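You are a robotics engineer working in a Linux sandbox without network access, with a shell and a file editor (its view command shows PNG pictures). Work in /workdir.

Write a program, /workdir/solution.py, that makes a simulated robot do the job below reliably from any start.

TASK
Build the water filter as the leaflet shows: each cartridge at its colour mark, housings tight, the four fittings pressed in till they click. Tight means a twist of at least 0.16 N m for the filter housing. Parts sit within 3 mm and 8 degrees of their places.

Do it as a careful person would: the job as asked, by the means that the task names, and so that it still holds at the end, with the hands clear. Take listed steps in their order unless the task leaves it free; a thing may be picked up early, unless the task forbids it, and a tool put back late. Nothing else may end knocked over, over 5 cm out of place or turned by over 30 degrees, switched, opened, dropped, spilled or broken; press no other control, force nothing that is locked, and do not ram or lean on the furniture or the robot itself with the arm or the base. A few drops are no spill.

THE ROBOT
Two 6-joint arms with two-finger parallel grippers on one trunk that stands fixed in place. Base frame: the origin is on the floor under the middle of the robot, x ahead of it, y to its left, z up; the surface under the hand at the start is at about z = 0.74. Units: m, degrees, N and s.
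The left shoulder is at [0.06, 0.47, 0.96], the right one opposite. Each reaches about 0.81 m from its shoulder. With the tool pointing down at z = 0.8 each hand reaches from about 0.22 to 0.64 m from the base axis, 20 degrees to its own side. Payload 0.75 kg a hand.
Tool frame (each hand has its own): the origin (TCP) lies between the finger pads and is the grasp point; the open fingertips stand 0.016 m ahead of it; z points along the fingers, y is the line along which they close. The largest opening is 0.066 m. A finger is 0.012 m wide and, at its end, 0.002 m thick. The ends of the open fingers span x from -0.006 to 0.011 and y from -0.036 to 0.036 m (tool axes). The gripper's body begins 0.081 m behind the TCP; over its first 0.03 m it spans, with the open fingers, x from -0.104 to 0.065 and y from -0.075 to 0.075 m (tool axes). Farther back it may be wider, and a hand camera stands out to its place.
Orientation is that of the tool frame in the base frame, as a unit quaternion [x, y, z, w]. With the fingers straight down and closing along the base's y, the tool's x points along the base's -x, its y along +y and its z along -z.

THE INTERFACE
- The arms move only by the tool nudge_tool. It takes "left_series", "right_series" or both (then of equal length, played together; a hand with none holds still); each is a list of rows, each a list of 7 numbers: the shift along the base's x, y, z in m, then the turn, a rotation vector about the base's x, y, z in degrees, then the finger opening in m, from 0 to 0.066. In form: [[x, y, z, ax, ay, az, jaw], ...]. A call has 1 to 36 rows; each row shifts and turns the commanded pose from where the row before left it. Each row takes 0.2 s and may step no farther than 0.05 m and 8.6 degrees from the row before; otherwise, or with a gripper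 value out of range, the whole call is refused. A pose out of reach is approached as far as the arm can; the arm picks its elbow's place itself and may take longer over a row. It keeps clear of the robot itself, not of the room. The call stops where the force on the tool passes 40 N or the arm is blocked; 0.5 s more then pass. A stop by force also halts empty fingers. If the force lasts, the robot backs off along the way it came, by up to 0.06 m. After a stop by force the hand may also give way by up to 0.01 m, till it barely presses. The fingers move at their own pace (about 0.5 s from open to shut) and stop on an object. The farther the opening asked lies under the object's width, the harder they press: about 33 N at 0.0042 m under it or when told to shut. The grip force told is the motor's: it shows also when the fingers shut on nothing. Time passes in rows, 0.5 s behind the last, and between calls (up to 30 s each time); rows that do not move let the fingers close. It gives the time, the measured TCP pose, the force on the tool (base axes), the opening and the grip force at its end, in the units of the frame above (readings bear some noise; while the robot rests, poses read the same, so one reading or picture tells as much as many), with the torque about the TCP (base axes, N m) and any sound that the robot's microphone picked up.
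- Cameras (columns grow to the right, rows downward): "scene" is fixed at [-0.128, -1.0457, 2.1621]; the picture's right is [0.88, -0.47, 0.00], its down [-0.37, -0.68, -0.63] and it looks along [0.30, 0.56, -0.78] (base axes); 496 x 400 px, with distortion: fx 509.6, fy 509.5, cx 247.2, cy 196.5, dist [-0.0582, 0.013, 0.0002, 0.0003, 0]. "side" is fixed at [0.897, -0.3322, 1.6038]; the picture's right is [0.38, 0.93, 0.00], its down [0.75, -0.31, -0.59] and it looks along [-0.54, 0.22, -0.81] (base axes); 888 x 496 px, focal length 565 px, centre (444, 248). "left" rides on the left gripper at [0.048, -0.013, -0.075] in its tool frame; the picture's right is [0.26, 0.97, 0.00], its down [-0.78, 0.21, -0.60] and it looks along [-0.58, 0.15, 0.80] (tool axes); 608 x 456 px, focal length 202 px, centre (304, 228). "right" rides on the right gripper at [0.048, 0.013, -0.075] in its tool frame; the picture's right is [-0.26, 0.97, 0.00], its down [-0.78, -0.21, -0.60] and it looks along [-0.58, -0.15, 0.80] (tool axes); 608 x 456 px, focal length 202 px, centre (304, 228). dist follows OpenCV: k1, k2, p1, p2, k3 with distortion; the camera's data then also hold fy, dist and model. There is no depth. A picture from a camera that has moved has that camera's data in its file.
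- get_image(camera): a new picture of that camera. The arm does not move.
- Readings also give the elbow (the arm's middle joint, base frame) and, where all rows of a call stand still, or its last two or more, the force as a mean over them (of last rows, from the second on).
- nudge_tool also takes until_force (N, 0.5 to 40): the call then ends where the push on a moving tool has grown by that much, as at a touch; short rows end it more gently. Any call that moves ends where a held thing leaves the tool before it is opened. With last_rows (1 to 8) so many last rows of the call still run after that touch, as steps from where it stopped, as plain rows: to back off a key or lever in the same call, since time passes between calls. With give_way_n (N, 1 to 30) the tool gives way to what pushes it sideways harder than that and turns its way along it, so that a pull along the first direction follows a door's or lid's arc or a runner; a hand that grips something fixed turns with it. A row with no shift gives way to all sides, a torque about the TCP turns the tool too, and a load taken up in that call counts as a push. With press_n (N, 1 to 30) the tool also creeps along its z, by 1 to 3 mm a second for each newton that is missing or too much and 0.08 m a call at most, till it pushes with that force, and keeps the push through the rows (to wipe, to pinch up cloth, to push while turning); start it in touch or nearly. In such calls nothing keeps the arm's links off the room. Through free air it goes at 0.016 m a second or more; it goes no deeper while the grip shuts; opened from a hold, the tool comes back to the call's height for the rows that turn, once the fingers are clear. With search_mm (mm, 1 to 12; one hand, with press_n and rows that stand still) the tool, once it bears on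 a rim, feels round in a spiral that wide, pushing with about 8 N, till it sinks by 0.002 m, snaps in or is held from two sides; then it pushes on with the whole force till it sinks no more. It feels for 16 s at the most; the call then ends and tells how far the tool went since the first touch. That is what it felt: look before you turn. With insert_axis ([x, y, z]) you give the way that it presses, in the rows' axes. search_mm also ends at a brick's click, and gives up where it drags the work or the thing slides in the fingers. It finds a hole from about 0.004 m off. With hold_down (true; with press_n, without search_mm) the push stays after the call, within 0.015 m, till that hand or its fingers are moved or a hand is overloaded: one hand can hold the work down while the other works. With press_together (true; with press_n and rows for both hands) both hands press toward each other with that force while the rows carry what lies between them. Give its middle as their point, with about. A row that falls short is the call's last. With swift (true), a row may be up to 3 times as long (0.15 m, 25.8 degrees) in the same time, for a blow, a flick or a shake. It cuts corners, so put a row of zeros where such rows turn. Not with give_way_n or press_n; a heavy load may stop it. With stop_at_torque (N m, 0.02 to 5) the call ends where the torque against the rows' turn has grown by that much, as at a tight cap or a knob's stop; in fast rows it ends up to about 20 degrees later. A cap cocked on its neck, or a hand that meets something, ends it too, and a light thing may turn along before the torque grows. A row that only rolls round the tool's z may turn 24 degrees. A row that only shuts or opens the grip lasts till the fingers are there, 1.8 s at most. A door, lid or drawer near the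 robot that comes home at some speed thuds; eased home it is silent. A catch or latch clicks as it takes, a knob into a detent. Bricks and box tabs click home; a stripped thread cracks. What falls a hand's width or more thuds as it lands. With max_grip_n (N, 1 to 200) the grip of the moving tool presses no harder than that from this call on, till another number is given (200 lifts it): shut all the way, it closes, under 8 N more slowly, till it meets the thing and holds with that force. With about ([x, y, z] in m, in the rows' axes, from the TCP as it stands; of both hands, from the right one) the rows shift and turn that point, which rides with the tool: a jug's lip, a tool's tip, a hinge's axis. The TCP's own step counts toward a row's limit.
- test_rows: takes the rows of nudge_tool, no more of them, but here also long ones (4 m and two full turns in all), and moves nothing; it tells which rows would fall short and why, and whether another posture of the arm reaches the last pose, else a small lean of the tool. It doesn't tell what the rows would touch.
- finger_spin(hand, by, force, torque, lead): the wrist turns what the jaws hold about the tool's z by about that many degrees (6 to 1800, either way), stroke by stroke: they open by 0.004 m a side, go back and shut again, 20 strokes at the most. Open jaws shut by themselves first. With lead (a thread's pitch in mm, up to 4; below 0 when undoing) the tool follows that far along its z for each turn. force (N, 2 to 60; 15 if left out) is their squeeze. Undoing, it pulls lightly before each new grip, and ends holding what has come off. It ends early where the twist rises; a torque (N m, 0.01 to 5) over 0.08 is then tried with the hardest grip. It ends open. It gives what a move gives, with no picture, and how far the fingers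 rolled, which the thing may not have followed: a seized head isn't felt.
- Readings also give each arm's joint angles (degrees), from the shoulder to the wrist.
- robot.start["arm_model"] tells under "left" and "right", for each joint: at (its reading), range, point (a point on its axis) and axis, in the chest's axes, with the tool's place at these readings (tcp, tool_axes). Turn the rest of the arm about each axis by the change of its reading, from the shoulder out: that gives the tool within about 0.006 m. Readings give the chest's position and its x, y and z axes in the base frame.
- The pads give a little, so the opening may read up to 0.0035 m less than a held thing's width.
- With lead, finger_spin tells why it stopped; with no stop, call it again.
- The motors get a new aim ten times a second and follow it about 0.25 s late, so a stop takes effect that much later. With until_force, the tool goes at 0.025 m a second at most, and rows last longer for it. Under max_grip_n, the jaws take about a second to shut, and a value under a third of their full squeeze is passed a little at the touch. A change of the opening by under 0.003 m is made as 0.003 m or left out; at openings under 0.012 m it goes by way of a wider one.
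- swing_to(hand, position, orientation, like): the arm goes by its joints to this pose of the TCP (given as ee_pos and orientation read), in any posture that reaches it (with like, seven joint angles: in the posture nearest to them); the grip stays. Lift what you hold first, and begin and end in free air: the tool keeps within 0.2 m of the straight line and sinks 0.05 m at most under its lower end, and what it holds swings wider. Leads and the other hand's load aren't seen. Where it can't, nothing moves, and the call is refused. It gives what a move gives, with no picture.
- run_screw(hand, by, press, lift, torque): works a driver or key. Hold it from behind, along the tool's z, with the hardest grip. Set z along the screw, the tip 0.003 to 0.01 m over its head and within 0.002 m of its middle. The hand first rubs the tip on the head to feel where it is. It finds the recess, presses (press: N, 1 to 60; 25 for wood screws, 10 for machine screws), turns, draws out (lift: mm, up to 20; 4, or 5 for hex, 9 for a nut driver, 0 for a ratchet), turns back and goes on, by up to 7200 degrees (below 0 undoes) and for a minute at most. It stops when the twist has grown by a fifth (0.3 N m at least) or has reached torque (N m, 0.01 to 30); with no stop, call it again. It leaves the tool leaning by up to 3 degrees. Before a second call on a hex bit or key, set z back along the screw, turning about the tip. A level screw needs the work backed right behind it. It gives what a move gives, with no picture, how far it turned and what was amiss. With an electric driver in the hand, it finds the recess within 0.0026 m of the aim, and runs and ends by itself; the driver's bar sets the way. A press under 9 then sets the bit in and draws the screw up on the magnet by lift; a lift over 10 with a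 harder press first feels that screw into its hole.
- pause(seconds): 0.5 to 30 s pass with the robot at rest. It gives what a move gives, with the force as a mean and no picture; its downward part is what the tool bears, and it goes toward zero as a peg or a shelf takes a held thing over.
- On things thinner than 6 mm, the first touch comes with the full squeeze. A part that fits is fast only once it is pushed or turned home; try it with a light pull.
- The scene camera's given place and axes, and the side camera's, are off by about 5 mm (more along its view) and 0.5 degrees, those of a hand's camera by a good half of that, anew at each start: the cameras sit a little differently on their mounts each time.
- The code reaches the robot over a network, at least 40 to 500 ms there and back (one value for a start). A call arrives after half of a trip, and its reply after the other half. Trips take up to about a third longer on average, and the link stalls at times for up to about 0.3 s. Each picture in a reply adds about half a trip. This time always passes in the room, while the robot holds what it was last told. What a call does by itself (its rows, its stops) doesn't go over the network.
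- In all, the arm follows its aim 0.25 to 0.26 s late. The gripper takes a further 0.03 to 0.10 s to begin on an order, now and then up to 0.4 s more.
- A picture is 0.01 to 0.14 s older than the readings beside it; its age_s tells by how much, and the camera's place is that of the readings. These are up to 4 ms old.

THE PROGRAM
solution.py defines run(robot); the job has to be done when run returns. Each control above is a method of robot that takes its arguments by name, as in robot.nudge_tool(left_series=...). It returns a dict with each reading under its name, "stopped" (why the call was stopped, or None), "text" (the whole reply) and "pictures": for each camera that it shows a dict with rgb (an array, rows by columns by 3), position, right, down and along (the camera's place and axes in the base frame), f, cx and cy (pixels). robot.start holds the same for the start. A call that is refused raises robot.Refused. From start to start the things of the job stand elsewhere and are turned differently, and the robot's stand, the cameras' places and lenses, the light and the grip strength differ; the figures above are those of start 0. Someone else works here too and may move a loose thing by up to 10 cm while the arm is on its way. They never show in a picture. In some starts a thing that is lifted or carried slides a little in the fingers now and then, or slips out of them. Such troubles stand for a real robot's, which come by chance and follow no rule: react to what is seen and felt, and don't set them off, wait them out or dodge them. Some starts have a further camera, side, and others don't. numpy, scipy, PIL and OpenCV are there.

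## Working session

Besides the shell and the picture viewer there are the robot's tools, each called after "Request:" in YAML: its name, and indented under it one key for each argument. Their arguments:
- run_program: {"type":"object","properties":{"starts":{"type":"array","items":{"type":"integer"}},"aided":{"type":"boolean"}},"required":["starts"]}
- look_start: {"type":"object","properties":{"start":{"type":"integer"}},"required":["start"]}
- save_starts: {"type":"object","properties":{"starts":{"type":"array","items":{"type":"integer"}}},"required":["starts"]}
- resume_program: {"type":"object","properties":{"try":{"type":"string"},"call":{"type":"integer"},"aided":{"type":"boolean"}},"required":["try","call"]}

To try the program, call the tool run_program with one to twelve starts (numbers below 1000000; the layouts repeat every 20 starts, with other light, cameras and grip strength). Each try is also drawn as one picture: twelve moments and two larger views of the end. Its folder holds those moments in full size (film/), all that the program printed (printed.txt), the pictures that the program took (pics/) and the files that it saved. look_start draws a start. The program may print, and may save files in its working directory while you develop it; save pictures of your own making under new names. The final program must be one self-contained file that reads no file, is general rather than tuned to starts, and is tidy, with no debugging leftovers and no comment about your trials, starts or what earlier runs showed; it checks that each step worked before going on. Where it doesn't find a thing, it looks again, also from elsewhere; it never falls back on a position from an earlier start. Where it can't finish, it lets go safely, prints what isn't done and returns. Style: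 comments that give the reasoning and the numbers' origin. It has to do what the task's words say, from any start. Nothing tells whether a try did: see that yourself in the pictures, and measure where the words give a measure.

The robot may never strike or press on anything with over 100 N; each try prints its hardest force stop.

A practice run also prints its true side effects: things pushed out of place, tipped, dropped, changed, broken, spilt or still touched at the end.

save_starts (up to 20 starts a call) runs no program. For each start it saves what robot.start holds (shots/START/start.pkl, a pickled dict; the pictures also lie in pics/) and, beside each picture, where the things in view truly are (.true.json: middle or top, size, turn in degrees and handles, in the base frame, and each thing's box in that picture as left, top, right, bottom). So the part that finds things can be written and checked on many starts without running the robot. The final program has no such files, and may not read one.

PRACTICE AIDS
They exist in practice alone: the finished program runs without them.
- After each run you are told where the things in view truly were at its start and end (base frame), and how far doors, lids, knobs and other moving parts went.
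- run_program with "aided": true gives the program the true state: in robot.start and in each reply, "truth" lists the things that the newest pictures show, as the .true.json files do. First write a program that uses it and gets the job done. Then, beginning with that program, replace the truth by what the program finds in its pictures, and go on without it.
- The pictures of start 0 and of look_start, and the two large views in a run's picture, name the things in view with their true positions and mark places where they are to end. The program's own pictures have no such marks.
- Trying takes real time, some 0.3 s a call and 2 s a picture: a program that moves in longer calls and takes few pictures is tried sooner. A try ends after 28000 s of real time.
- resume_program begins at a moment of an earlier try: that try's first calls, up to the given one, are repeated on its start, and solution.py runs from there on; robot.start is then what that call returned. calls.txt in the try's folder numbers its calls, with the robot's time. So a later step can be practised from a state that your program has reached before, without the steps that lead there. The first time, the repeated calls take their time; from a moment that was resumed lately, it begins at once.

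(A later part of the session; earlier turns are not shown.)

```bash
cd /workdir && cut -c1-230 runs/028_start14/log.txt | head -330
```

```text
#40 t84 stock ora1.41 plu1.45 plu1.34 plu1.02 hou0.94 hou0.94 hou0.81 bla1.06 sea0.94 sea0.90 sea0.82 whi1.33 han1.09 elb1.20 met1.01 spo0.75 ['whi', 'bla', 'ora']
#40 t84 CHECKPOINT 0
#40 t84 STEP 0 seal [-0.1 -88.3 14.1] tilt 0
#40 t84  route 3.4 left row 12  
#42 t120   LOW share 0.49
#42 t120   confirm q1.04 moved [0.7 -0.7 0.2] T-B[-0.1 0.6 -0.3] t0/1
#45 t125   clasp True w3.4 err [0.1 0.0 -0.7] lean 31
#47 t127   inhand 0.53 at [1.8 -92.2 35.1] moved [1.3 -2.5 1.5] T-B[-0.6 0.6 -1.1] t3/4 w3.4
#47 t127  route 3.4 left row 12  
#49 t131   inhand 0.49 at [192.2 28.2 68.9] moved [-1.0 0.2 -0.5] T-B[-0.8 0.4 1.1] t1/0 w3.4
#52 t136   inhand 0.47 at [188.1 24.9 61.1] moved [-0.1 0.1 -0.2] T-B[-0.4 0.1 0.9] t9/8 w3.0
#56 t142   push 0 err [0.2 0.2 0.5 -0.1 -0.1 0.2] T-B[-0.2 0.4 0.4] t9/8
#57 t144   push 0 err [-2.1 -3.5 1.0 -0.4 -0.0 -0.0] T-B[-0.2 0.4 0.2] t9/8
#58 t147   push 0 err [-0.1 -1.4 1.6 0.1 -0.2 -0.3] T-B[0.0 0.5 0.7] t2/0
#59 t147   inhand 0.47 at [189.6 27.3 50.8] moved [0.2 0.2 -0.5] T-B[-0.2 0.3 1.2] t2/1 w3.4
#63 t151   check q0.87 [0.8 -0.1 2.3 -4.0 -5.2 -0.1] T-B[-0.2 -0.2 -2.3] t0/7 slip [0.0 -0.2 0.0]
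#63 t151 CHECKPOINT 1
#63 t151 STEP 1 seal [-0.2 88.1 14.1] tilt 0
#63 t151  route 3.4 left row 10  
#65 t155   confirm q0.81 moved [0.5 -0.7 0.1] T-B[0.1 0.1 -0.2] t0/0
#68 t160   clasp True w3.0 err [0.9 -0.9 0.3] lean 15
#70 t163   inhand 0.62 at [2.1 84.9 38.9] moved [2.1 -3.2 1.9] T-B[0.2 0.5 0.1] t4/4 w3.0
#70 t163  route 2.7 left row 11  
#72 t167   inhand 0.58 at [190.4 118.3 66.1] moved [-0.5 0.1 -0.4] T-B[0.0 0.2 0.9] t2/0 w3.0
#75 t171   inhand 0.62 at [187.4 113.0 58.1] moved [0.3 -0.1 -0.4] T-B[-0.6 0.1 0.9] t10/8 w3.0
#82 t182   push 0 err [0.8 -2.0 0.1 -0.3 -0.1 0.1] T-B[-0.7 0.7 0.7] t9/8
#83 t184   push 0 err [-0.6 -2.4 0.1 -0.2 -0.2 0.0] T-B[-0.8 0.3 0.3] t9/8
#84 t187   push 0 err [-0.5 -2.1 2.0 -0.3 -0.3 -0.3] T-B[-0.5 0.3 0.1] t2/0
#85 t187   inhand 0.53 at [189.4 114.3 51.4] moved [0.3 0.1 -0.5] T-B[-0.8 0.2 0.6] t2/2 w3.0
#89 t192   check q0.64 [0.2 -1.1 1.0 -2.1 -3.3 0.3] T-B[0.2 -0.2 -1.0] t0/4 slip [0.1 -0.1 0.0]
#89 t192 CHECKPOINT 2
#89 t192 STEP 2 seal [0.2 -0.9 13.9] tilt 0
#89 t192  route 3.5 right row 12  
#92 t202   confirm q1.12 moved [1.3 0.5 0.3] T-B[-1.1 -0.1 -0.2] t0/1
#100 t213   clasp True w3.4 err [-1.0 -0.9 -1.4] lean 31
#102 t216   inhand 0.42 at [4.4 1.2 38.3] moved [2.5 0.9 2.1] T-B[-2.7 -0.0 -0.3] t5/7 w3.4
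#102 t216  route 4.3 right row 13  
#104 t220   inhand 0.46 at [192.2 -63.2 67.1] moved [-0.3 -0.5 -1.2] T-B[-2.7 -0.1 1.9] t2/2 w3.4
#109 t228   inhand 0.41 at [189.3 -61.6 57.6] moved [0.0 -0.1 -0.4] T-B[-2.3 -0.6 2.4] t10/8 w3.4
#116 t239   push 0 err [-0.4 0.9 0.2 -0.1 0.1 0.0] T-B[-1.4 -0.5 3.6] t7/8
#117 t241   push 0 err [2.8 -1.0 0.8 0.1 -0.0 -0.4] T-B[-1.4 -0.8 3.6] t7/8
#118 t244   push 0 err [2.1 -1.3 1.4 0.1 -0.2 -0.1] T-B[-2.2 -0.3 2.8] t1/0
#119 t244   LOW share 0.49
#119 t244   inhand 0.44 at [191.3 -60.8 52.1] moved [0.5 0.4 0.9] T-B[-2.7 -0.7 1.9] t1/2 w3.4
#123 t249   check q0.68 [-0.7 1.9 11.2 1.4 4.5 0.6] T-B[-2.4 -0.9 4.8] t23/5 slip [-0.0 -0.1 0.0]
#123 t249 CHECKPOINT 3
#123 t249 STEP 3 black cartridge [121.3 478.8 7.9] tilt 90
#123 t249  route 2.1 left row 8  
#126 t259   confirm q1.37 moved [1.0 -0.9 -0.3] T-B[0.1 0.6 -0.6] t90/90
#128 t263   clasp True w35.3 err [-0.1 -1.0 -1.2] lean 30
#130 t266   inhand 0.78 at [120.7 520.2 33.4] moved [-0.2 -0.1 -1.4] T-B[-0.3 0.3 1.2] t90/89 w35.3
#130 t266  route 1.0 left row 20  
#132 t273   inhand 0.60 at [188.6 26.1 68.0] moved [-1.2 -0.4 0.8] T-B[0.2 -0.6 0.0] t1/1 w35.3
#140 t286   push 2 err [-0.5 1.0 -3.9 -0.3 0.6 0.6] T-B[-0.2 -0.1 -0.1] t1/1
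#141 t286   LOW share 0.47
#141 t286   inhand 0.49 at [188.1 28.3 45.9] moved [-0.1 0.0 -0.1] T-B[-0.1 -0.2 0.1] t1/1 w35.3
#142 t288   push 1 err [-0.6 0.3 0.4 0.0 0.3 -0.1] T-B[0.7 -0.6 -0.4] t1/0
#146 t293   check q0.62 [-0.8 0.1 -0.1 0.2 1.6 0.1] T-B[-0.2 -0.2 0.1] t0/2 slip [0.0 0.1 -0.1]
#146 t293 CHECKPOINT 4
#146 t293 STEP 4 white cartridge [71.1 287.9 42.1] tilt 0
#146 t293  route 1.3 left row 11  
#148 t299   confirm q1.14 moved [0.2 -0.1 0.0] T-B[0.2 -0.2 -0.2] t0/0
#152 t306   clasp True w36.1 err [0.5 0.1 -0.5] lean 15
#154 t309   LOW share 0.45
#154 t309   inhand 0.55 at [71.3 287.9 27.0] moved [-0.4 -0.2 0.1] T-B[0.3 -0.4 -0.0] t0/0 w36.1
#154 t309  route 0.7 left row 11  
#156 t313   inhand 0.52 at [186.9 114.5 67.4] moved [-0.7 0.1 -0.2] T-B[0.4 -0.9 -0.4] t1/0 w36.1
#165 t327   push 2 err [-0.4 -0.6 -1.0 -0.1 -0.1 -0.1] T-B[0.7 -0.5 0.0] t0/0
#166 t327   inhand 0.48 at [188.9 115.1 48.7] moved [0.1 0.1 -0.3] T-B[0.6 -0.6 0.3] t0/0 w36.1
#167 t329   push 1 err [0.4 -0.9 -0.1 -0.1 -0.1 0.1] T-B[0.1 -0.3 0.1] t0/0
#171 t334   check q0.49 [-4.1 0.7 0.0 1.3 3.5 -0.4] T-B[2.0 -0.9 0.1] t0/4 slip [-0.1 -0.0 0.0]
#171 t334 CHECKPOINT 5
#171 t334 STEP 5 orange cartridge [87.3 215.3 42.1] tilt 0
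#171 t334  route 3.4 left row 55  
#173 t340   confirm q1.17 moved [0.2 -0.9 -0.0] T-B[-0.0 0.2 -0.1] t0/0
#176 t345   clasp True w35.3 err [-0.2 0.4 0.5] lean 45
#178 t348   LOW share 0.31
#178 t348   inhand 0.71 at [87.4 214.5 28.1] moved [0.1 0.0 0.4] T-B[0.1 0.0 -0.1] t0/0 w35.3
#178 t348  route 1.3 left row 40  
#180 t353   inhand 0.68 at [188.2 -62.6 68.3] moved [-0.5 -0.0 -0.2] T-B[-0.6 0.1 -0.3] t0/0 w35.3
#190 t370   push 2 err [-0.4 1.6 -4.6 0.6 0.1 0.2] T-B[-0.2 -0.3 -0.4] t2/1
#191 t370   inhand 0.54 at [189.6 -59.4 45.8] moved [0.2 -0.4 0.3] T-B[-0.4 0.1 -0.8] t2/2 w35.3
#192 t372   push 1 err [0.1 0.0 0.4 -0.2 -0.1 0.3] T-B[0.1 0.3 -0.4] t1/0
#196 t377   check q1.19 [-0.5 1.0 0.3 0.2 0.3 0.3] T-B[0.5 -0.6 -0.3] t0/0 slip [-0.2 0.5 0.2]
#196 t377 CHECKPOINT 6
#196 t377 STEP 6 plug [171.0 313.7 12.0] tilt 0
#196 t377  route 7.5 left row 58  
#198 t382   confirm q1.16 moved [0.4 -0.4 -0.0] T-B[0.1 0.2 -0.0] t0/0
#201 t388   clasp True w24.3 err [0.3 -0.2 0.2] lean 30
#203 t390   inhand 0.54 at [172.6 312.8 27.3] moved [0.2 -0.5 0.2] T-B[0.0 0.5 -0.3] t0/1 w24.3
#203 t390  route 4.9 left row 40  
#205 t395   inhand 0.51 at [192.4 26.3 134.1] moved [-0.0 -0.3 -0.5] T-B[-1.2 0.1 -0.1] t2/1 w24.3
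#214 t410   push 2 err [1.4 -0.7 -1.0 0.1 0.0 0.3] T-B[-1.3 0.2 0.2] t2/1
#215 t410   inhand 0.53 at [190.2 27.3 110.8] moved [-0.2 -0.0 -0.0] T-B[-1.0 0.2 0.2] t2/1 w24.3
#216 t412   push 1 err [0.1 -0.5 3.2 -0.0 -0.0 0.3] T-B[-1.0 0.1 0.0] t2/1
#217 t413   push 3 err [0.9 -0.7 2.7 -0.2 -0.2 0.3] T-B[-0.8 0.4 0.5] t2/1
#218 t415   push 6 err [0.9 -0.6 2.6 -0.2 -0.2 0.4] T-B[-0.8 0.3 0.6] t2/1
#222 t419   check q0.75 [0.5 -0.3 0.1 -0.2 0.2 0.4] T-B[-0.3 -0.0 0.2] t0/1 slip [-0.2 0.4 0.1]
#222 t419 CHECKPOINT 7
#222 t419 STEP 7 plug [40.0 198.3 12.1] tilt 0
#222 t419  route 6.5 left row 59  
#224 t423   LOW share 0.45
#224 t423   confirm q1.38 moved [-0.1 -0.0 -0.0] T-B[0.5 -0.8 -0.0] t0/0
#226 t427   clasp True w24.3 err [-0.2 0.1 0.5] lean 15
#228 t429   LOW share 0.44
#228 t429   inhand 0.61 at [40.6 198.1 28.5] moved [1.1 -0.2 0.8] T-B[-0.2 -0.5 0.5] t1/0 w24.3
#228 t429  route 3.8 left row 59  
#230 t434   inhand 0.61 at [189.1 114.0 127.7] moved [-0.3 -0.1 -0.2] T-B[-0.5 -0.1 0.3] t4/4 w24.3
#239 t449   push 2 err [0.9 0.3 -1.8 0.0 0.0 0.1] T-B[-0.8 -0.8 0.2] t3/4
#240 t449   inhand 0.63 at [189.5 115.5 109.8] moved [-0.0 -0.1 0.0] T-B[-0.7 -0.7 0.2] t3/4 w24.3
#241 t451   push 1 err [0.7 -0.2 2.5 0.0 -0.3 0.1] T-B[0.1 -0.2 -0.1] t3/3
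#242 t452   push 3 err [1.0 -0.0 2.1 0.1 -0.2 0.1] T-B[-0.2 -0.4 0.3] t3/4
#243 t454   push 6 err [0.8 -0.1 2.2 0.1 -0.1 0.1] T-B[0.1 -0.3 0.2] t3/4
#247 t458   check q0.64 [0.7 0.3 -1.2 0.7 -0.2 -0.1] T-B[-0.7 -0.5 1.6] t0/4 slip [-0.1 0.1 0.0]
#247 t458 CHECKPOINT 8
#247 t458 STEP 8 plug [83.9 342.6 12.0] tilt 0
#247 t458  route 8.4 left row 39  
#249 t465   confirm q0.70 moved [0.2 0.1 -0.1] T-B[0.3 -0.2 0.1] t0/0
#251 t469   clasp True w24.3 err [0.3 -0.2 -1.4] lean 45
#253 t471   inhand 0.38 at [84.8 342.1 27.2] moved [0.1 0.0 -0.9] T-B[-0.3 0.1 0.8] t0/1 w24.3
#253 t471  route 14.3 left row 12 [([0, 321, 0], 0)] 
#256 t481   inhand 0.67 at [0.1 320.4 23.3] moved [-0.0 -1.0 -0.2] T-B[0.4 0.2 0.7] t1/0 w24.3
#261 t490   push 2 err [-0.2 0.2 -0.4 -0.5 0.1 0.2] T-B[-0.3 0.4 1.0] t2/0
#262 t490   inhand 0.67 at [-0.3 321.1 1.8] moved [-0.1 0.1 -0.2] T-B[-0.2 0.4 1.2] t2/0 w24.3
#263 t492   push 1 err [-0.2 0.3 0.2 0.0 0.1 0.1] T-B[0.7 0.2 0.8] t1/0
#266 t496  route 8.6 left row 39  
#269 t505   confirm q0.55 moved [0.0 0.0 0.0] T-B[-0.3 0.2 -0.3] t0/0
#271 t508   clasp True w24.7 err [0.9 0.3 0.3] lean 45
#273 t511   inhand 0.36 at [1.0 318.6 27.6] moved [0.1 -1.3 -1.1] T-B[-0.5 0.8 1.5] t0/6 w24.3
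#273 t511  route 14.3 left row 12 [([0, 321, 0], 0)] 
#276 t521   inhand 0.57 at [-0.1 318.3 22.4] moved [-0.6 -1.4 -0.4] T-B[0.5 -0.9 1.6] t6/1 w24.3
#280 t528   push 2 err [0.2 1.9 0.0 -0.0 -0.1 0.6] T-B[0.2 -1.4 1.6] t7/0
#281 t528   inhand 0.55 at [0.2 321.4 3.6] moved [-0.1 -1.0 1.2] T-B[0.3 -0.4 0.4] t7/3 w24.3
#282 t530   push 1 err [0.2 1.1 1.5 -0.0 -0.4 0.6] T-B[0.2 0.4 0.4] t5/0
#283 t532   push 3 err [0.2 1.0 1.3 -0.1 -0.3 0.6] T-B[0.2 0.5 0.7] t5/0
#284 t534   push 6 err [0.2 0.9 1.3 -0.2 -0.2 1.0] T-B[0.3 0.6 0.7] t5/0
#287 t538  route 8.5 left row 39  
#290 t547   confirm q0.62 moved [-0.6 -0.7 -2.0] T-B[-0.0 0.2 0.4] t0/1
#293 t552   clasp True w24.7 err [0.8 0.8 0.6] lean 46
#295 t555   inhand 0.34 at [1.0 318.6 27.4] moved [-0.1 -0.9 -1.1] T-B[0.4 0.6 1.7] t0/6 w24.3
#295 t555  route 5.5 left row 40  
#297 t561   inhand 0.56 at [188.1 -64.2 126.9] moved [-0.3 -1.9 -1.9] T-B[-0.2 2.1 3.2] t6/8 w24.3
#297 t561  route 14.3 left row 15 [([0, 321, 0], 0)] 
#299 t570   inhand 0.51 at [0.0 319.3 21.6] moved [-0.4 -0.8 -0.6] T-B[2.5 -1.8 4.4] t15/0 w24.3
#307 t582   push 2 err [0.2 0.4 2.4 0.0 -0.1 -0.2] T-B[2.2 -1.9 4.2] t14/0
#308 t582   inhand 0.51 at [1.3 320.3 4.4] moved [0.4 -0.8 -0.4] T-B[1.8 -1.1 4.6] t14/3 w24.3
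#309 t584   push 1 err [0.5 0.1 4.3 0.0 -0.2 -0.1] T-B[1.9 -0.6 4.7] t12/0
#310 t586   push 3 err [0.6 0.3 4.2 0.2 0.2 -0.1] T-B[1.9 -0.8 4.7] t11/0
#311 t588   push 6 err [0.4 0.4 3.9 -0.0 0.2 -0.3] T-B[2.1 -0.9 5.0] t11/0
#314 t592  route 8.5 left row 39  
#316 t598   confirm q0.74 moved [-34.1 11.3 -4.4] T-B[0.6 -0.1 0.0] t180/180
#316 t598  route 19.1 left row 51 [([143, 332, 13], 90)] 
#318 t602   confirm q0.67 moved [0.3 -0.5 -0.0] T-B[0.2 0.5 0.0] t180/180
#318 t602  route 19.2 left row 51 [([143, 332, 13], 90)] 
#320 t606   confirm q0.62 moved [-0.0 0.1 -0.0] T-B[0.2 0.4 0.0] t180/180
#322 t610   clasp True w24.3 err [1.7 -0.2 -0.6] lean 45
#324 t612   inhand 0.45 at [-34.5 331.4 51.8] moved [-0.1 -0.5 0.3] T-B[-0.1 -0.6 0.2] t180/179 w24.3
#324 t612  route 15.6 left row 27 [([143, 332, 13], 90)] 
#326 t620   LOW share 0.46
#326 t620   inhand 0.36 at [141.7 331.2 39.9] moved [-0.2 -0.6 -0.1] T-B[-0.5 0.1 0.0] t89/90 w24.3
#328 t624   push 1 err [-0.7 1.2 -0.2 0.2 -0.1 0.1] T-B[-0.8 0.0 0.2] t90/90
#331 t628  route 8.6 left row 30  
#333 t633   confirm q1.09 moved [0.4 0.5 -1.3] T-B[-0.9 0.4 1.2] t90/91
#336 t638   clasp True w24.3 err [0.8 -0.8 -1.2] lean 2
#338 t640   LOW share 0.00
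#338 t640   inhand 0.53 at [143.1 333.5 40.1] moved [-0.2 -0.2 -0.3] T-B[0.0 0.7 1.0] t90/91 w24.3
#338 t640  route 5.2 left row 31  
#340 t647   LOW share 0.00
#340 t647   inhand 0.29 at [189.9 -59.5 133.7] moved [0.4 -0.1 -0.8] T-B[-1.5 -0.2 -0.7] t1/1 w24.3
#349 t662   push 2 err [0.6 1.7 -1.2 0.0 0.7 0.7] T-B[-1.3 -0.1 -0.5] t1/1
#350 t662   LOW share 0.00
#350 t662   inhand 0.34 at [189.7 -56.9 110.4] moved [0.2 0.3 -0.1] T-B[-1.5 -0.4 -0.4] t1/1 w24.3
#351 t664   push 1 err [0.3 0.6 2.0 -0.3 -0.3 0.5] T-B[-1.1 0.1 -0.9] t1/0
#352 t666   push 3 err [1.1 1.4 2.1 -0.6 -0.0 0.5] T-B[-1.8 -0.7 -1.0] t1/1
#353 t668   push 6 err [1.6 2.0 2.0 -1.0 0.6 1.2] T-B[-2.3 -0.3 -0.8] t2/2
#357 t672   LOW share 0.35
#357 t672   check q0.39 [0.7 0.9 -0.2 2.2 -2.1 1.6] T-B[-0.1 -0.9 0.4] t0/3 slip [-0.2 0.4 -0.1]
#357 t672 CHECKPOINT 9
#357 t672 STEP 9 housing [152.7 217.6 27.4] tilt 92
#357 t672  route 1.7 left row 29  
#360 t681   confirm q0.84 moved [-0.5 0.2 0.1] T-B[0.3 -0.2 0.5] t91/92
#364 t689   clasp True w51.3 err [0.3 0.7 0.5] lean 47
#366 t692   inhand 0.37 at [159.6 168.8 56.4] moved [-0.0 -0.6 0.8] T-B[0.1 -0.7 -0.5] t92/92 w51.3
#366 t692  route 0.8 left row 29  
#368 t699   inhand 0.34 at [189.2 26.0 142.5] moved [-0.7 -0.5 -0.1] T-B[-0.3 -0.8 -0.5] t1/1 w51.3
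#377 t714   push 2 err [-0.0 0.6 0.6 -0.2 0.6 0.4] T-B[0.1 -0.7 -0.7] t0/1
#378 t714   inhand 0.34 at [188.8 27.6 49.5] moved [0.2 -0.3 -0.1] T-B[-0.1 -0.4 -0.5] t0/1 w51.3
#379 t716   push 1 err [-0.1 0.1 0.6 -0.4 0.8 0.4] T-B[0.2 -0.4 -0.6] t0/1
#383 t721   check q0.21 [0.8 0.3 -1.2 0.2 0.4 0.0] T-B[-0.9 -0.3 1.2] t0/0 slip [0.0 0.0 0.0]
#383 t721   stroke left row 49 lean 30 z 109 angle 75
#393 t740   clasp True w52.1 err [-0.6 0.7 1.8] lean 30
#394 t746   swing Tz 0.06 F [-7.8 6.5 2.5] z108.8 T-B[-0.9 -0.3 1.2] t0/0
#399 t756   clasp True w52.1 err [0.1 0.3 0.6] lean 30
#400 t763   swing Tz 0.09 F [-7.7 5.4 2.8] z108.5 T-B[-0.9 -0.3 0.2] t0/0
#409 t779   clasp True w52.4 err [1.5 0.3 4.3] lean 30
#410 t785   swing Tz 0.07 F [-5.8 4.4 2.5] z111.1 T-B[-0.9 -0.3 -0.8] t0/0
#418 t799   clasp True w52.1 err [-0.4 0.5 1.0] lean 30
#419 t806   swing Tz 0.07 F [-8.0 4.7 2.1] z107.4 T-B[-0.9 -0.3 -0.8] t0/0
#428 t822   clasp True w52.1 err [1.6 -0.1 -0.7] lean 30
#429 t828   swing Tz 0.04 F [-8.2 4.8 2.1] z105.2 T-B[-0.9 -0.3 -1.8] t0/0
#440 t848   clasp True w52.8 err [-1.8 0.4 -4.1] lean 30
#441 t856   swing Tz 0.09 F [-8.2 7.1 3.7] z100.9 T-B[-0.9 -0.3 -1.8] t0/0
#447 t868   clasp True w52.1 err [-0.8 0.4 -4.7] lean 30
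#448 t875   swing Tz 0.09 F [-6.4 5.8 2.4] z100.1 T-B[-0.9 -0.3 -2.8] t0/0
#459 t894   clasp True w52.1 err [0.1 0.1 4.0] lean 30
#460 t902   swing Tz 0.11 F [-6.7 5.5 2.2] z108.1 T-B[-0.9 -0.3 -3.8] t0/0
#468 t916   clasp True w52.4 err [-0.1 0.1 0.6] lean 30
#469 t922   swing Tz 0.06 F [-7.4 5.4 1.1] z104.1 T-B[-0.9 -0.3 -3.8] t0/0
#478 t939   clasp True w52.1 err [0.0 0.3 0.5] lean 30
#479 t945   swing Tz 0.08 F [-6.0 4.2 2.2] z103.2 T-B[-0.9 -0.3 -4.8] t0/0
#490 t964   clasp True w52.1 err [-0.6 0.0 2.5] lean 30
#491 t970   swing Tz 0.08 F [-7.9 6.4 3.0] z104.7 T-B[-0.9 -0.3 -5.8] t0/0
#498 t983   clasp True w52.4 err [-1.2 0.2 2.1] lean 30
#499 t989   swing Tz 0.1 F [-6.6 4.2 2.4] z103.4 T-B[-0.9 -0.3 -5.8] t0/0
#509 t1007   clasp True w52.4 err [0.0 0.3 -0.2] lean 30
#510 t1015   swing Tz 0.04 F [-3.8 3.6 1.8] z100.7 T-B[-0.9 -0.3 -6.8] t0/0
#515 t1025   clasp True w52.1 err [0.2 -0.0 -0.7] lean 30
#516 t1031   swing Tz 0.07 F [-5.6 4.9 3.7] z99.7 T-B[-0.9 -0.3 -6.8] t0/0
#521 t1041   clasp True w52.4 err [-0.4 -0.2 -1.1] lean 30
#522 t1048   swing Tz 0.03 F [-2.0 1.3 -0.2] z98.5 T-B[-0.9 -0.3 -7.8] t0/0
#533 t1067   clasp True w52.4 err [-0.1 0.1 1.8] lean 30
#535 t1074   sent l 28 {'stop_at_torque': 0.25}  STOP stopped in row 15 (left hand): the torque grew by the amount asked; the commanded pose is now the measured one
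#535 t1074   swing Tz -0.22 F [1.1 -1.4 -0.1] z101.2 T-B[-1.9 -0.3 -7.8] t0/0
#541 t1080   check q0.19 [-0.3 0.2 -0.4 -0.0 0.8 0.5] T-B[0.1 -0.4 -0.6] t0/1 slip [-1.3 0.0 -0.1]
#541 t1080 CHECKPOINT 10
#541 t1080 STEP 10 housing [273.8 276.3 23.2] tilt 82
#541 t1080  route 1.7 left row 35  
#543 t1085   confirm q0.62 moved [0.1 0.3 -0.0] T-B[-0.4 -0.1 -0.2] t82/83
#548 t1094   clasp True w51.3 err [0.3 0.5 -0.2] lean 38
#550 t1097   inhand 0.29 at [321.7 271.1 42.3] moved [-0.1 -0.5 -0.3] T-B[-0.1 -0.5 0.4] t83/83 w51.3
#550 t1097  route 0.8 left row 30  
#552 t1103   inhand 0.26 at [187.0 117.4 139.8] moved [-1.1 -1.1 -1.5] T-B[0.4 1.3 0.2] t1/1 w51.3
#561 t1119   push 2 err [0.7 3.1 4.5 0.1 -0.3 -0.1] T-B[-0.0 1.6 0.6] t1/0
#563 t1121   inhand 0.28 at [190.9 117.9 55.2] moved [0.3 -0.2 -0.6] T-B[-0.1 1.5 0.8] t1/2 w51.3
#570 t1132   push 2 err [1.5 1.7 3.5 0.3 -0.9 -0.3] T-B[-0.2 1.1 1.5] t1/1
#576 t1141   push 2 err [1.0 2.4 3.3 0.4 -0.7 -0.4] T-B[0.3 1.5 1.7] t1/1
#584 t1153   push 2 err [0.5 1.5 3.5 0.6 -0.6 -0.1] T-B[0.1 1.3 1.5] t1/1
#589 t1161   push 2 err [1.4 2.2 3.5 0.5 -0.8 -0.1] T-B[-0.6 1.9 1.5] t1/1
#591 t1163   inhand 0.29 at [188.3 113.6 54.7] moved [-1.5 -0.2 -1.1] T-B[1.0 2.5 2.3] t2/2 w51.3
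#598 t1174   push 2 err [-0.4 2.3 3.0 0.5 -0.5 -0.4] T-B[1.4 1.2 2.1] t1/1
#606 t1186   push 2 err [-0.1 0.0 3.1 0.5 -0.6 -0.4] T-B[2.0 1.8 1.9] t1/1
#614 t1198   push 2 err [0.7 2.5 2.8 0.7 -0.3 -0.0] T-B[1.6 1.9 2.3] t1/1
#616 t1202   push 2 err [-0.7 0.8 2.8 0.5 -0.3 -0.4] T-B[2.1 2.1 2.2] t1/1
#618 t1204   inhand 0.27 at [186.6 117.5 55.6] moved [-1.2 -0.5 -1.1] T-B[2.7 2.4 3.4] t1/0 w51.3
#621 t1210   push 2 err [-1.4 1.3 1.7 0.6 -0.4 -0.3] T-B[2.7 2.6 3.3] t0/1
#622 t1210   inhand 0.32 at [185.7 118.7 50.8] moved [-0.2 0.2 0.1] T-B[2.9 2.4 3.2] t0/1 w51.3
#630 t1222   push 2 err [0.0 1.9 1.7 0.7 -0.7 -0.3] T-B[3.2 2.0 3.3] t0/1
#631 t1222   inhand 0.31 at [189.5 116.7 50.9] moved [-0.7 0.3 0.2] T-B[3.9 1.7 3.1] t0/1 w51.3
#632 t1224   push 1 err [0.6 -0.0 2.1 0.7 -0.1 -0.2] T-B[3.7 1.8 3.0] t0/1
#633 t1226   push 3 err [-0.3 0.3 2.8 1.1 -1.1 -0.8] T-B[3.7 1.4 3.4] t1/2
#634 t1228   push 6 err [0.3 1.9 1.9 2.1 -1.7 -1.0] T-B[4.0 1.8 3.3] t2/3
#638 t1233   check q-0.00 [-0.9 -0.6 -4.4 2.9 -0.4 -1.9] T-B[0.4 1.9 4.5] t0/3 slip [-0.5 0.1 -0.3]
#638 t1233   stroke left row 84 lean 32 z 128 angle 135
#642 t1243   clasp True w52.8 err [0.9 3.3 -3.8] lean 32
#644 t1253   swing Tz 0.11 F [-7.5 1.7 0.3] z122.5 T-B[0.4 1.9 3.5] t0/3
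#652 t1271   clasp True w52.8 err [0.8 3.5 -1.3] lean 32
#654 t1281   swing Tz 0.14 F [-8.7 3.5 1.4] z123.8 T-B[0.4 1.9 2.5] t0/3
#665 t1303   clasp True w52.8 err [0.3 3.4 1.2] lean 32
#667 t1313   swing Tz 0.13 F [-7.1 3.5 0.6] z125.5 T-B[0.4 1.9 1.5] t0/3
#678 t1335   clasp True w52.1 err [1.7 4.2 1.8] lean 32
#680 t1345   swing Tz 0.12 F [-7.0 2.8 1.2] z125.1 T-B[0.4 1.9 0.5] t0/3
#691 t1368   clasp True w52.4 err [-0.2 3.4 -2.5] lean 32
#693 t1378   swing Tz 0.06 F [-8.7 4.5 1.6] z119.2 T-B[0.4 1.9 -0.5] t0/3
#704 t1400   clasp True w52.4 err [-3.2 -0.1 -1.4] lean 32
#706 t1411   swing Tz 0.11 F [-4.1 1.2 -0.3] z119.4 T-B[0.4 0.9 -2.5] t0/3
#717 t1433   clasp True w52.1 err [-1.6 -0.8 -1.4] lean 32
#719 t1445   swing Tz 0.14 F [-3.7 0.4 -0.2] z117.4 T-B[1.4 0.9 -3.5] t0/3
#730 t1467   clasp True w52.1 err [-3.5 -1.6 -3.3] lean 32
#732 t1478   swing Tz 0.22 F [-7.9 3.0 0.7] z114.6 T-B[-0.6 -0.1 -4.5] t0/3
#743 t1500   clasp True w52.8 err [0.4 -0.0 0.1] lean 32
#745 t1512   swing Tz 0.2 F [-3.1 3.6 1.3] z117.2 T-B[1.4 -1.1 -4.5] t0/3
#756 t1534   clasp True w52.8 err [-3.2 -3.4 0.2] lean 32
#758 t1547   swing Tz 0.12 F [-1.7 3.5 0.0] z113.6 T-B[3.4 -2.1 -4.5] t0/3
#769 t1571   clasp True w52.1 err [-6.2 -6.4 -2.0] lean 32
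#771 t1580   sent l 48 {'stop_at_torque': 0.25}  STOP stopped in row 26 (left hand): the held thing left the tool; the commanded pose is now the measured one
#771 t1580   swing Tz -0.05 F [-3.2 2.1 2.6] z109.1 T-B[18.4 -3.1 -4.5] t0/3
#777 t1587   LOW share 0.23
#777 t1587   check q-0.07 [5.0 0.1 4.0 -1.3 -4.0 -2.6] T-B[16.7 -7.4 -4.8] t0/4 slip [-0.6 -0.0 -0.3]
#777 t1587 CHECKPOINT 11
#777 t1587 STEP 11 housing [203.8 -247.7 27.6] tilt 92
#777 t1587  route 3.4 right row 45  
#780 t1596   LOW share 0.26
#780 t1596   confirm q0.82 moved [-0.0 -1.9 -0.0] T-B[0.7 0.1 0.5] t91/92
#790 t1612   clasp True w50.9 err [0.8 1.1 2.2] lean 15
#792 t1614   LOW share 0.18
#792 t1614   inhand 0.29 at [154.9 -257.6 56.4] moved [-0.6 -0.4 -0.4] T-B[1.6 0.3 0.7] t91/94 w50.9
#792 t1614  route 1.5 right row 45  
#794 t1622   LOW share 0.00
#794 t1622   inhand 0.33 at [187.3 -59.3 139.3] moved [-0.5 0.2 0.1] T-B[-0.2 -0.1 0.7] t2/0 w50.9
#805 t1651   push 2 err [6.2 4.5 64.4 2.8 -7.0 -0.3] T-B[-3.9 -1.3 3.2] t5/8
#807 t1654   LOW share 0.00
#807 t1654   inhand 0.17 at [201.3 -51.9 114.0] moved [0.0 0.0 0.0] T-B[-3.9 -1.5 3.4] t5/7 w50.9
#814 t1675   push 2 err [3.8 -3.6 5.9 0.7 -0.4 -0.7] T-B[-2.8 -0.7 3.1] t5/1
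#822 t1688   push 2 err [4.0 -4.5 2.1 0.5 0.3 -0.7] T-B[-1.8 -0.6 3.9] t5/1
#823 t1688   LOW share 0.00
#823 t1688   inhand 0.30 at [193.1 -67.5 54.2] moved [-1.5 -0.5 3.0] T-B[-0.3 -0.1 0.9] t5/3 w50.2
#831 t1702   push 2 err [3.5 -3.7 4.2 0.6 -0.3 -0.8] T-B[-0.2 0.5 0.8] t2/1
#839 t1715   push 2 err [3.7 -4.4 3.4 0.2 -0.5 -0.9] T-B[-0.2 0.6 0.6] t4/1
#841 t1717   LOW share 0.09
#841 t1717   inhand 0.29 at [192.3 -63.0 53.8] moved [0.2 0.2 -0.1] T-B[-0.3 0.0 0.2] t3/2 w50.2
#848 t1729   push 2 err [2.7 -2.7 4.4 0.6 -0.3 -0.7] T-B[-1.0 0.4 0.6] t2/1
#856 t1743   push 2 err [4.0 -4.0 4.3 0.3 -0.3 -0.8] T-B[-0.4 0.1 0.7] t2/0
#864 t1756   push 2 err [3.2 -3.1 3.7 0.3 -0.2 -0.6] T-B[-0.2 -0.3 0.3] t3/0
#872 t1768   push 2 err [1.5 -2.2 4.9 0.5 -0.4 -0.6] T-B[-0.4 0.3 0.1] t3/1
#874 t1770   LOW share 0.15
#874 t1770   inhand 0.29 at [191.5 -64.2 55.8] moved [-0.2 -0.2 -0.2] T-B[-0.8 -0.1 0.2] t3/2 w50.2
#881 t1782   push 2 err [4.7 -6.2 4.3 0.6 -0.2 -1.1] T-B[-0.5 0.2 0.7] t2/1
#889 t1794   push 2 err [2.0 -2.4 4.4 0.6 -0.2 -0.3] T-B[-0.9 0.4 0.6] t2/1
#897 t1808   push 2 err [3.6 -3.6 4.7 0.6 0.1 -0.7] T-B[-0.2 0.0 0.3] t2/1
#898 t1811 TROUBLE the housing does not go in
```

```bash
cd /workdir && cat dev/devx.py dev/plantest.py dev/dettest.py dev/truthworld.py dev/rec.py dev/pk.py; cat dev/build.py dev/sub.py dev/par
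```

```text
"""Practice helpers."""
import re,sys,pickle,time,json,glob
sys.path.insert(0,'/workdir/dev')
import lib
from lib import *
np.set_printoptions(precision=2,suppress=True,linewidth=220)
class Rec:
    def __init__(s,robot,n=0):
        s._r=robot; s.start=robot.start; s.Refused=robot.Refused; s.f=open('rec.pkl','wb'); s.n=n; s.truth={}; s.t=0; s._d('start',{},robot.start)
    def _d(s,n,kw,r):
        r2=dict(r); r2['pictures']={k:{a:b for a,b in v.items() if a!='rgb'} for k,v in r.get('pictures',{}).items()}
        s.t=r.get('time',s.t); s.last=r
        pickle.dump((n,kw,r2,s.n),s.f); s.f.flush()
    def __getattr__(s,n):
        if n.startswith('_'): raise AttributeError(n)
        def call(**kw):
            r=getattr(s._r,n)(**kw); s.n+=1; s._d(n,kw,r); return r
        return call
    def __reduce__(s): return (int,(s.n,))
LOG=None
def log(*a):
    global LOG
    if LOG is None: LOG=open('log.txt','w')
    print(*a,file=LOG,flush=True)
def things(r):
    t=r['truth']; return t['things'] if isinstance(t,dict) else t
def true_stand(r):
    S={tuple(o['centre']) for o in things(r) if o['name']=='housing seal'}; assert len(S)==3
    c=np.mean(list(S),0)*1000; return shift([-c[0],-c[1],-751])
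def ori(az,tilt,roll=0,p=(0,0,0)):
    return shift(p)@turn(Z,az*DEG)@turn(Y,(180-tilt)*DEG)@turn(Z,roll*DEG)
def jmove(a,T,**kw):
    q=a.joints(T); assert np.isfinite(q).all(),'reach'
    return a.follow(np.linspace(a.q,q,30)[1:],**kw)
def heading(a,p): d=np.array(p)-place(a.base()); return np.arctan2(d[1],d[0])/DEG
def st(a,T=None):
    r=a.reply;h=a.name;s='#%d t%.0f %s '%(a.robot.n,r['time'],h[0])
    if T is not None: d=difference(a.tool(),T); s+='err %s %s '%(d[:3].round(1),(d[3:]/DEG).round(1))
    else: s+='at %s '%place(a.tool()).round(1)
    s+='lag%s F%s Tz%.2f w%.1f g%.0f'%(((inverse(a.aim)-a.aim_for(a.q,0))/DEG).round(1),a.force.round(0),r[h+'_wrist_torque'][2],a.width,r[h+'_finger_force'])
    s=re.sub(r' +',' ',s).replace('[ ','[').replace(' ]',']').replace('. ',' ').replace('.]',']')
    known=('stops so far','time','stopped','text','truth','pictures','chest')
    ex={k:v for k,v in r.items() if not k.startswith(('left_','right_')+known) and 'joints allow' not in k}
    return s+(' STOP '+r['stopped'] if r['stopped'] else '')+(' '+str(ex) if ex else '')
def save(R,name,obj): pickle.dump((R.n,obj),open('ck_%s.pkl'%name,'wb')); log('CHECKPOINT',name,R.n)
def tr(R,stand,*names):
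    return [(o['name'],carry(stand,np.array(o['centre'])*1000).round(1).tolist(),o['tilt'],o['yaw']) for o in things(R.last) if any(n in o['name'] for n in names)]
def park(a): a.follow(np.linspace(a.q,PARK,30)[1:])
def truths(R,stand): return [dict(o,p=carry(stand,np.array(o['centre'])*1000)) for o in things(R.last)] if 'truth' in R.last else []
def keep(R,v,name,stand):
    pickle.dump((name,v.pose,v.tool,(v.image*255+.5).astype(np.uint8),truths(R,stand),v.fingers),open('v_%03d_%s.pkl'%(R.n,name),'wb'))
def loadview(f):
    name,pose,tool,rgb,T,*more=pickle.load(open(f,'rb')); v=View(dict(rgb=rgb,f=202.5,cx=304,cy=228),pose); v.tool=tool; v.things=T; v.name=name; v.rgb=rgb
    c,r=hand_balls(tool,66); v.fingers=more[0] if more else (c[:2*len(FINGER)],r[:2*len(FINGER)])
    return v
def boot(robot):
    R=Rec(robot); stand,share=find_board([View(p,camera_pose(p)) for c,p in robot.start['pictures'].items() if c in ('scene','side')])
    W=World(stand); A={h:Arm(R,h,W) for h in SIDES}; ts=true_stand(robot.start); V=[]
    for h,a in A.items(): v=a.look(); f=a.sight_fingers(v); log(h,'share %.2f fing %.2f'%(v.share,f)); park(a)
    for h,a in A.items():
        s=SIDES[h]
        for p,az,tilt,roll in SURVEY:
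            for back in range(0,200,20):
                T=shift(-back*unit((np.array(p)*[1,s,1]-place(a.base()))*[1,1,0]))@hand_pose(a,np.array(p)*[1,s,1],az*s,tilt,roll*s)
                if slack(a.joints(T))>0: break
            else: log('skip',p); continue
            jmove(a,T); v=a.look(); f=a.sight_fingers(v); log(st(a,T),back,'share %.2f fing %.2f'%(v.share,f)); keep(R,v,'survey'+h[0],ts); V.append(v)
        park(a)
    return R,ts,W,A,V
def resume(robot,f):
    n,(W,A,*more)=pickle.load(open('/workdir/runs/'+f,'rb')); R=Rec(robot,n)
    for a in A.values():
        a.robot=R
        if a.aim.shape==(6,):
            a.lead=np.r_[np.zeros(6), PLAY]; a.lead_spread=np.diag(np.r_[[0.03 * DEG] * 6, 0.2 * PLAY] ** 2); a.part=None; a.reset_aim()
    return (R,W,A,*more)
def recs(run):
    f=open('/workdir/runs/%s/rec.pkl'%run,'rb');o=[]
    while True:
        try:o.append(pickle.load(f))
        except EOFError: return o
def readq(r,h):
    P=shift(1000*np.array(r[h+'_ee_pos']));P[:3,:3]=Rotation.from_quat(r[h+'_orientation']).as_matrix()
    return inverse(invert(shift([60,470*SIDES[h],960]))@P)
from label import *
from truthworld import goals
def test(run):
    W=getworld(run); n,(W0,A,ts)=pickle.load(open(f'/workdir/runs/{run}/ck_cal.pkl','rb'))
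    arms=list(A.values())
    for a in arms: a.world=W
    G=goals(); out=[]; t0=time.time()
    order=[0,1,2,4,3,5,6,7,8,10,9,11,12,13,14,15]
    free={k:sorted([p for p in W.parts if p.kind is k],key=lambda p:-p.middle[1]) for k in ALL.values()}
    assign=[free[k].pop(0) for k,_ in G]
    for i in order:
        k,goal=G[i]; part=assign[i]
        try:
            steps=route(W,arms,part,Spot(part.pose,28 if k is SPOUT else 25),goal)
            d=''.join(a.name[0].upper()+('h' if s.depth and s is not goal else '' if s is goal else '%d'%round(np.arccos(np.clip(s.pose[2,2],-1,1))/DEG)) for a,r,s in steps)
            out.append('%s:%s %.0f%s'%(k.name[:3],d,W.last[0],'/%d'%W.last[1] if W.last[1]>2 else ''))
        except Trouble as e: out.append('%s:FAIL(%s)'%(k.name[:3],str(e)[:8]))
        part.pose=goal.pose
    print(run[4:],'%.0fs'%(time.time()-t0),' '.join(out),flush=True)
for run in sys.argv[1:]: test(run)
from label import *
RUNS=['013_start%d'%k for k in range(10)]+['026_start%d'%k for k in range(10,20)]
def prep(run):
    W=getworld(run); V,_=load(run); P=W.parts; W.parts=[]; g=np.ones(3)
    for v in V: g=balance(v,W,g)
    find_leaflet(W,V)
    return W,V,P
def zone(p,margin=0): return (p[...,0]>-80-margin)&(p[...,0]<400+margin)&(abs(p[...,1])<560+margin)
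def gap(k,a,b): return norm(carry(a@k.symmetry[::24],k.marks)-carry(b,k.marks)).max(1).min()
ORDER=((CARTRIDGES[2],1),(PLUG,3),(HOUSING,3),(CARTRIDGES[1],1),(SEAL,3),(CARTRIDGES[0],1),(WHEEL,1),(ELBOW,1),(METER,1),(SPOUT,1))
if __name__=='__main__':
  for run in [RUNS[int(k)] for k in sys.argv[1:]]:
    W,V,P=prep(run); out=[]; t=time.time()
    for k,n in ORDER:
        out.append(k.name[:3])
        for i in range(n):
            part=Part(k,np.eye(4)); F=find(W,V,part,zone,shift((*SPOUT_HOLDER[:2],0))@turn(Z,np.arange(18)*20*DEG)@turn(Y,3.5*DEG) if k is SPOUT else ()); T=[p for p in P if p.kind is k]
            if not F: out.append('NONE'); continue
            q,part.pose,_=F[0]; g=min(gap(k,part.pose,p.pose) for p in T); W.parts.append(part)
            wrong=max([f[0] for f in F if min(gap(k,f[1],p.pose) for p in T)>6],default=0)
            out.append('%.2f%s%s'%(q,'(%.2f)'%wrong if wrong>q-.25 else '','!%.0f'%g if g>2 else ''))
    print(run[9:],'%.0fs'%(time.time()-t),' '.join(out),flush=True); pickle.dump([(p.kind.name,p.pose) for p in W.parts],open('/workdir/runs/%s/det.pkl'%run,'wb'))
"""A world from the practice truth (yaw and tilt only, so lying parts need the convention found here)."""
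from devx import *
KINDS={'seal':SEAL,'white':CARTRIDGES[0],'carbon':CARTRIDGES[1],'orange':CARTRIDGES[2],'plug':PLUG,'filter housing':HOUSING,'elbow':ELBOW,'meter':METER,'handwheel':WHEEL,'spout':SPOUT}
def kind_of(o): return next((k for n,k in KINDS.items() if n in o['name']),None)
def goals():
    G=[(SEAL,Spot(shift(n+(NECK_TOP-1)*Z),12,1)) for n in NECKS]+[(k,Spot(shift(n+36*Z),32,22)) for k,n in zip(CARTRIDGES,NECKS)]
    G+=[(PLUG,Spot(shift(n+108*Z),22,12)) for n in NECKS]+[(HOUSING,Spot(shift(n+39*Z),100,14)) for n in NECKS]
    G+=[(ELBOW,Spot(shift((*SOCKETS['elbow'],31.6))@TURNS[12],26,16)),(METER,Spot(shift((*SOCKETS['meter'],31.6)),26,16)),
        (WHEEL,Spot(shift((*SOCKETS['wheel'],40)),23,13)),(SPOUT,Spot(shift((*SOCKETS['spout'],31))@TURNS[18],26,16))]
    return G
import pickle,time
class Rec:
    """Wraps the robot and records every call."""
    def __init__(s,robot): s._r=robot; s.start=robot.start; s.Refused=robot.Refused; s.f=open('rec.pkl','wb'); s._d('start',{},robot.start,0)
    def _d(s,n,kw,r,dt):
        r2=dict(r); r2['pictures']={k:{a:b for a,b in v.items() if a!='rgb'} for k,v in r.get('pictures',{}).items()}
        pickle.dump((n,kw,r2,dt),s.f); s.f.flush()
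    def __getattr__(s,n):
        def call(**kw):
            t=time.time()
            try: r=getattr(s._r,n)(**kw)
            except s._r.Refused as e:
                s._d(n,kw,{'refused':str(e)},0); raise
            s._d(n,kw,r,time.time()-t); return r
        return call
def read(d):
    out=[];f=open(d+'/rec.pkl','rb')
    while True:
        try: out.append(pickle.load(f))
        except EOFError: return out
"""pk.py RUN:call[:kind] ... : crops round the held part (or the nearest of that kind), believed outline in red."""
from hx import *
ims=[]
for a in sys.argv[1:]:
    run,n,*k=a.split(':'); run=run.replace('s','_start'); v,W,p=shot(vfile(run,int(n)))
    if k and k[0]=='all': im=cv2.resize(v.rgb[...,::-1],(320,320),interpolation=cv2.INTER_AREA)
    else:
        if k: p=min((p for p in W.parts if p.kind.name.startswith(k[0])),key=lambda p:norm(p.middle-place(v.tool)))
        im=crop(v,p.middle,p.shape.radius*1.25+8,parts=[(p.shape,p.pose)])
    cv2.putText(im,a,(3,14),0,.5,(0,255,255)); ims.append(im)
sheet(ims)
import glob,sys
src=''.join(open(f).read().rstrip('\n')+'\n\n\n' for f in sorted(glob.glob('/workdir/src/[a-z]_*.py'))).rstrip('\n')+'\n'
open(sys.argv[1] if len(sys.argv)>1 else '/workdir/dev/lib.py','w').write(src)
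def sub(f,*pairs):
    f=f if f.startswith('/') else '/workdir/'+f
    s=open(f).read()
    for a,b in pairs:
        assert a in s,(f,a); s=s.replace(a,b)
    open(f,'w').write(s)
def cut(f,a,b,new):
    f='/workdir/'+f; s=open(f).read(); i=s.index(a); j=s.index(b,i) if b else len(s); open(f,'w').write(s[:i]+new+s[j:])
#!/bin/sh
# par script.py a b c ... : splits the arguments over two processes
s=$1; shift; A=""; B=""; i=0
for x in "$@"; do if [ $((i%2)) = 0 ]; then A="$A $x"; else B="$B $x"; fi; i=$((i+1)); done
export OMP_NUM_THREADS=1 OPENBLAS_NUM_THREADS=1
cd /workdir/dev; python3 $s $A > /tmp/parA 2>&1 & python3 $s $B > /tmp/parB 2>&1; wait; cat /tmp/parA /tmp/parB
```

```bash
cd /workdir && ls runs/028_start7 | grep -v '^v_\|^ck_' ; cat runs/028_start7/printed.txt | tail -40 | cut -c1-400; grep -n 'STEP\|TROUBLE\|stroke\|STOP\|snap' runs/028_start0/log.txt runs/028_start7/log.txt | cut -c1-220
```

```text
calls.txt
film
film.png
log.txt
pics
printed.txt
rec.pkl
solution.py
runs/028_start0/log.txt:3:#40 t100 STEP 0 seal [-0.0 -88.3 14.2] tilt 0
runs/028_start0/log.txt:17:#64 t177 STEP 1 seal [0.2 -0.6 14.0] tilt 0
runs/028_start0/log.txt:31:#89 t231 STEP 2 seal [-0.1 87.7 14.0] tilt 0
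runs/028_start0/log.txt:46:#115 t286 STEP 3 black cartridge [88.3 410.7 42.0] tilt 0
runs/028_start0/log.txt:58:#143 t348 STEP 4 white cartridge [104.2 278.8 42.1] tilt 0
runs/028_start0/log.txt:71:#165 t392 STEP 5 orange cartridge [110.1 217.8 42.1] tilt 0
runs/028_start0/log.txt:86:#198 t480 STEP 6 plug [42.9 145.2 12.1] tilt 0
runs/028_start0/log.txt:100:#224 t532 STEP 7 plug [65.9 338.6 12.0] tilt 0
runs/028_start0/log.txt:114:#249 t584 STEP 8 plug [-20.9 351.6 12.0] tilt 0
runs/028_start0/log.txt:162:#341 t890 TROUBLE the plug does not get to its place
runs/028_start0/log.txt:164:#341 t890 STEP 9 housing [148.4 -222.2 27.4] tilt 92
runs/028_start0/log.txt:176:#363 t943   stroke right row 49 lean 30 z 111 angle 120
runs/028_start0/log.txt:204:#478 t1295 STEP 10 housing [183.7 220.5 27.5] tilt 91
runs/028_start0/log.txt:218:#504 t1358   stroke left row 67 lean 30 z 121 angle 120
runs/028_start0/log.txt:239:#574 t1591 STEP 11 housing [217.9 341.7 27.4] tilt 91
runs/028_start0/log.txt:265:#665 t1790   stroke right row 86 lean 2 z 125 angle 210
runs/028_start0/log.txt:277:#714 t1989   sent r 63 {'stop_at_torque': 0.25}  STOP stopped in row 21 (right hand): the torque grew by the amount asked; the commanded pose is now the measured one
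runs/028_start0/log.txt:281:#720 t1997 STEP 12 elbow [5.1 -364.3 8.1] tilt 90
runs/028_start0/log.txt:300:#763 t2092   sent r 7   {'heard': 'snap'}
runs/028_start0/log.txt:305:#768 t2100 STEP 13 meter [45.9 -227.7 19.0] tilt 1
runs/028_start0/log.txt:315:#790 t2151   sent r 6   {'heard': 'snap'}
runs/028_start0/log.txt:320:#795 t2159 STEP 14 spout [190.5 -339.4 70.8] tilt 4
runs/028_start0/log.txt:338:#825 t2225 TROUBLE the spout did not click
runs/028_start7/log.txt:3:#40 t89 STEP 0 seal [-0.1 87.6 14.2] tilt 0
runs/028_start7/log.txt:17:#64 t161 STEP 1 seal [-0.2 -88.2 14.0] tilt 0
runs/028_start7/log.txt:33:#90 t208 STEP 2 seal [0.0 -0.5 14.0] tilt 0
runs/028_start7/log.txt:49:#115 t252 STEP 3 black cartridge [-17.1 357.3 42.1] tilt 0
runs/028_start7/log.txt:61:#136 t290 STEP 4 white cartridge [87.3 288.9 42.1] tilt 0
runs/028_start7/log.txt:73:#153 t320 STEP 5 orange cartridge [87.3 214.9 42.2] tilt 0
runs/028_start7/log.txt:88:#180 t367 STEP 6 plug [27.2 280.9 12.1] tilt 0
runs/028_start7/log.txt:112:#218 t431 STEP 7 plug [261.9 216.8 0.9] tilt 0
runs/028_start7/log.txt:129:#245 t480 STEP 8 plug [324.3 274.2 1.0] tilt 180
runs/028_start7/log.txt:151:#286 t564 STEP 9 housing [189.8 224.6 49.0] tilt 0
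runs/028_start7/log.txt:166:#314 t619   stroke left row 32 lean 3 z 96 angle 210
runs/028_start7/log.txt:178:#364 t805   sent l 63 {'stop_at_torque': 0.25}  STOP stopped in row 20 (left hand): the torque grew by the amount asked; the commanded pose is now the measured one
runs/028_start7/log.txt:182:#370 t812 STEP 10 housing [190.3 324.8 48.9] tilt 0
runs/028_start7/log.txt:196:#395 t857   stroke left row 69 lean 3 z 116 angle 210
runs/028_start7/log.txt:202:#419 t943   sent l 63 {'stop_at_torque': 0.25}  STOP stopped in row 3 (left hand): the torque grew by the amount asked; the commanded pose is now the measured one
runs/028_start7/log.txt:206:#425 t950 STEP 11 housing [150.7 -234.7 27.6] tilt 92
runs/028_start7/log.txt:226:#466 t1038   stroke left row 67 lean 29 z 123 angle 120
runs/028_start7/log.txt:238:#515 t1183   sent l 42 {'stop_at_torque': 0.25}  STOP stopped in row 17 (left hand): the torque grew by the amount asked; the commanded pose is now the measured one
runs/028_start7/log.txt:242:#521 t1190 STEP 12 elbow [225.1 -304.2 8.0] tilt 90
runs/028_start7/log.txt:243:#521 t1190 TROUBLE no room to grasp the elbow
runs/028_start7/log.txt:245:#521 t1190 STEP 13 meter [52.7 -325.5 18.2] tilt 0
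runs/028_start7/log.txt:260:#578 t1296   sent r 7   {'heard': 'snap'}
runs/028_start7/log.txt:265:#583 t1303 STEP 14 spout [190.3 -339.6 70.9] tilt 4
runs/028_start7/log.txt:285:#627 t1397   sent r 10   {'heard': 'snap'}
runs/028_start7/log.txt:287:#629 t1399 TROUBLE the right arm stopped: stopped in row 3 (right hand): the held thing left the tool; the commanded pose is now the measured one
```

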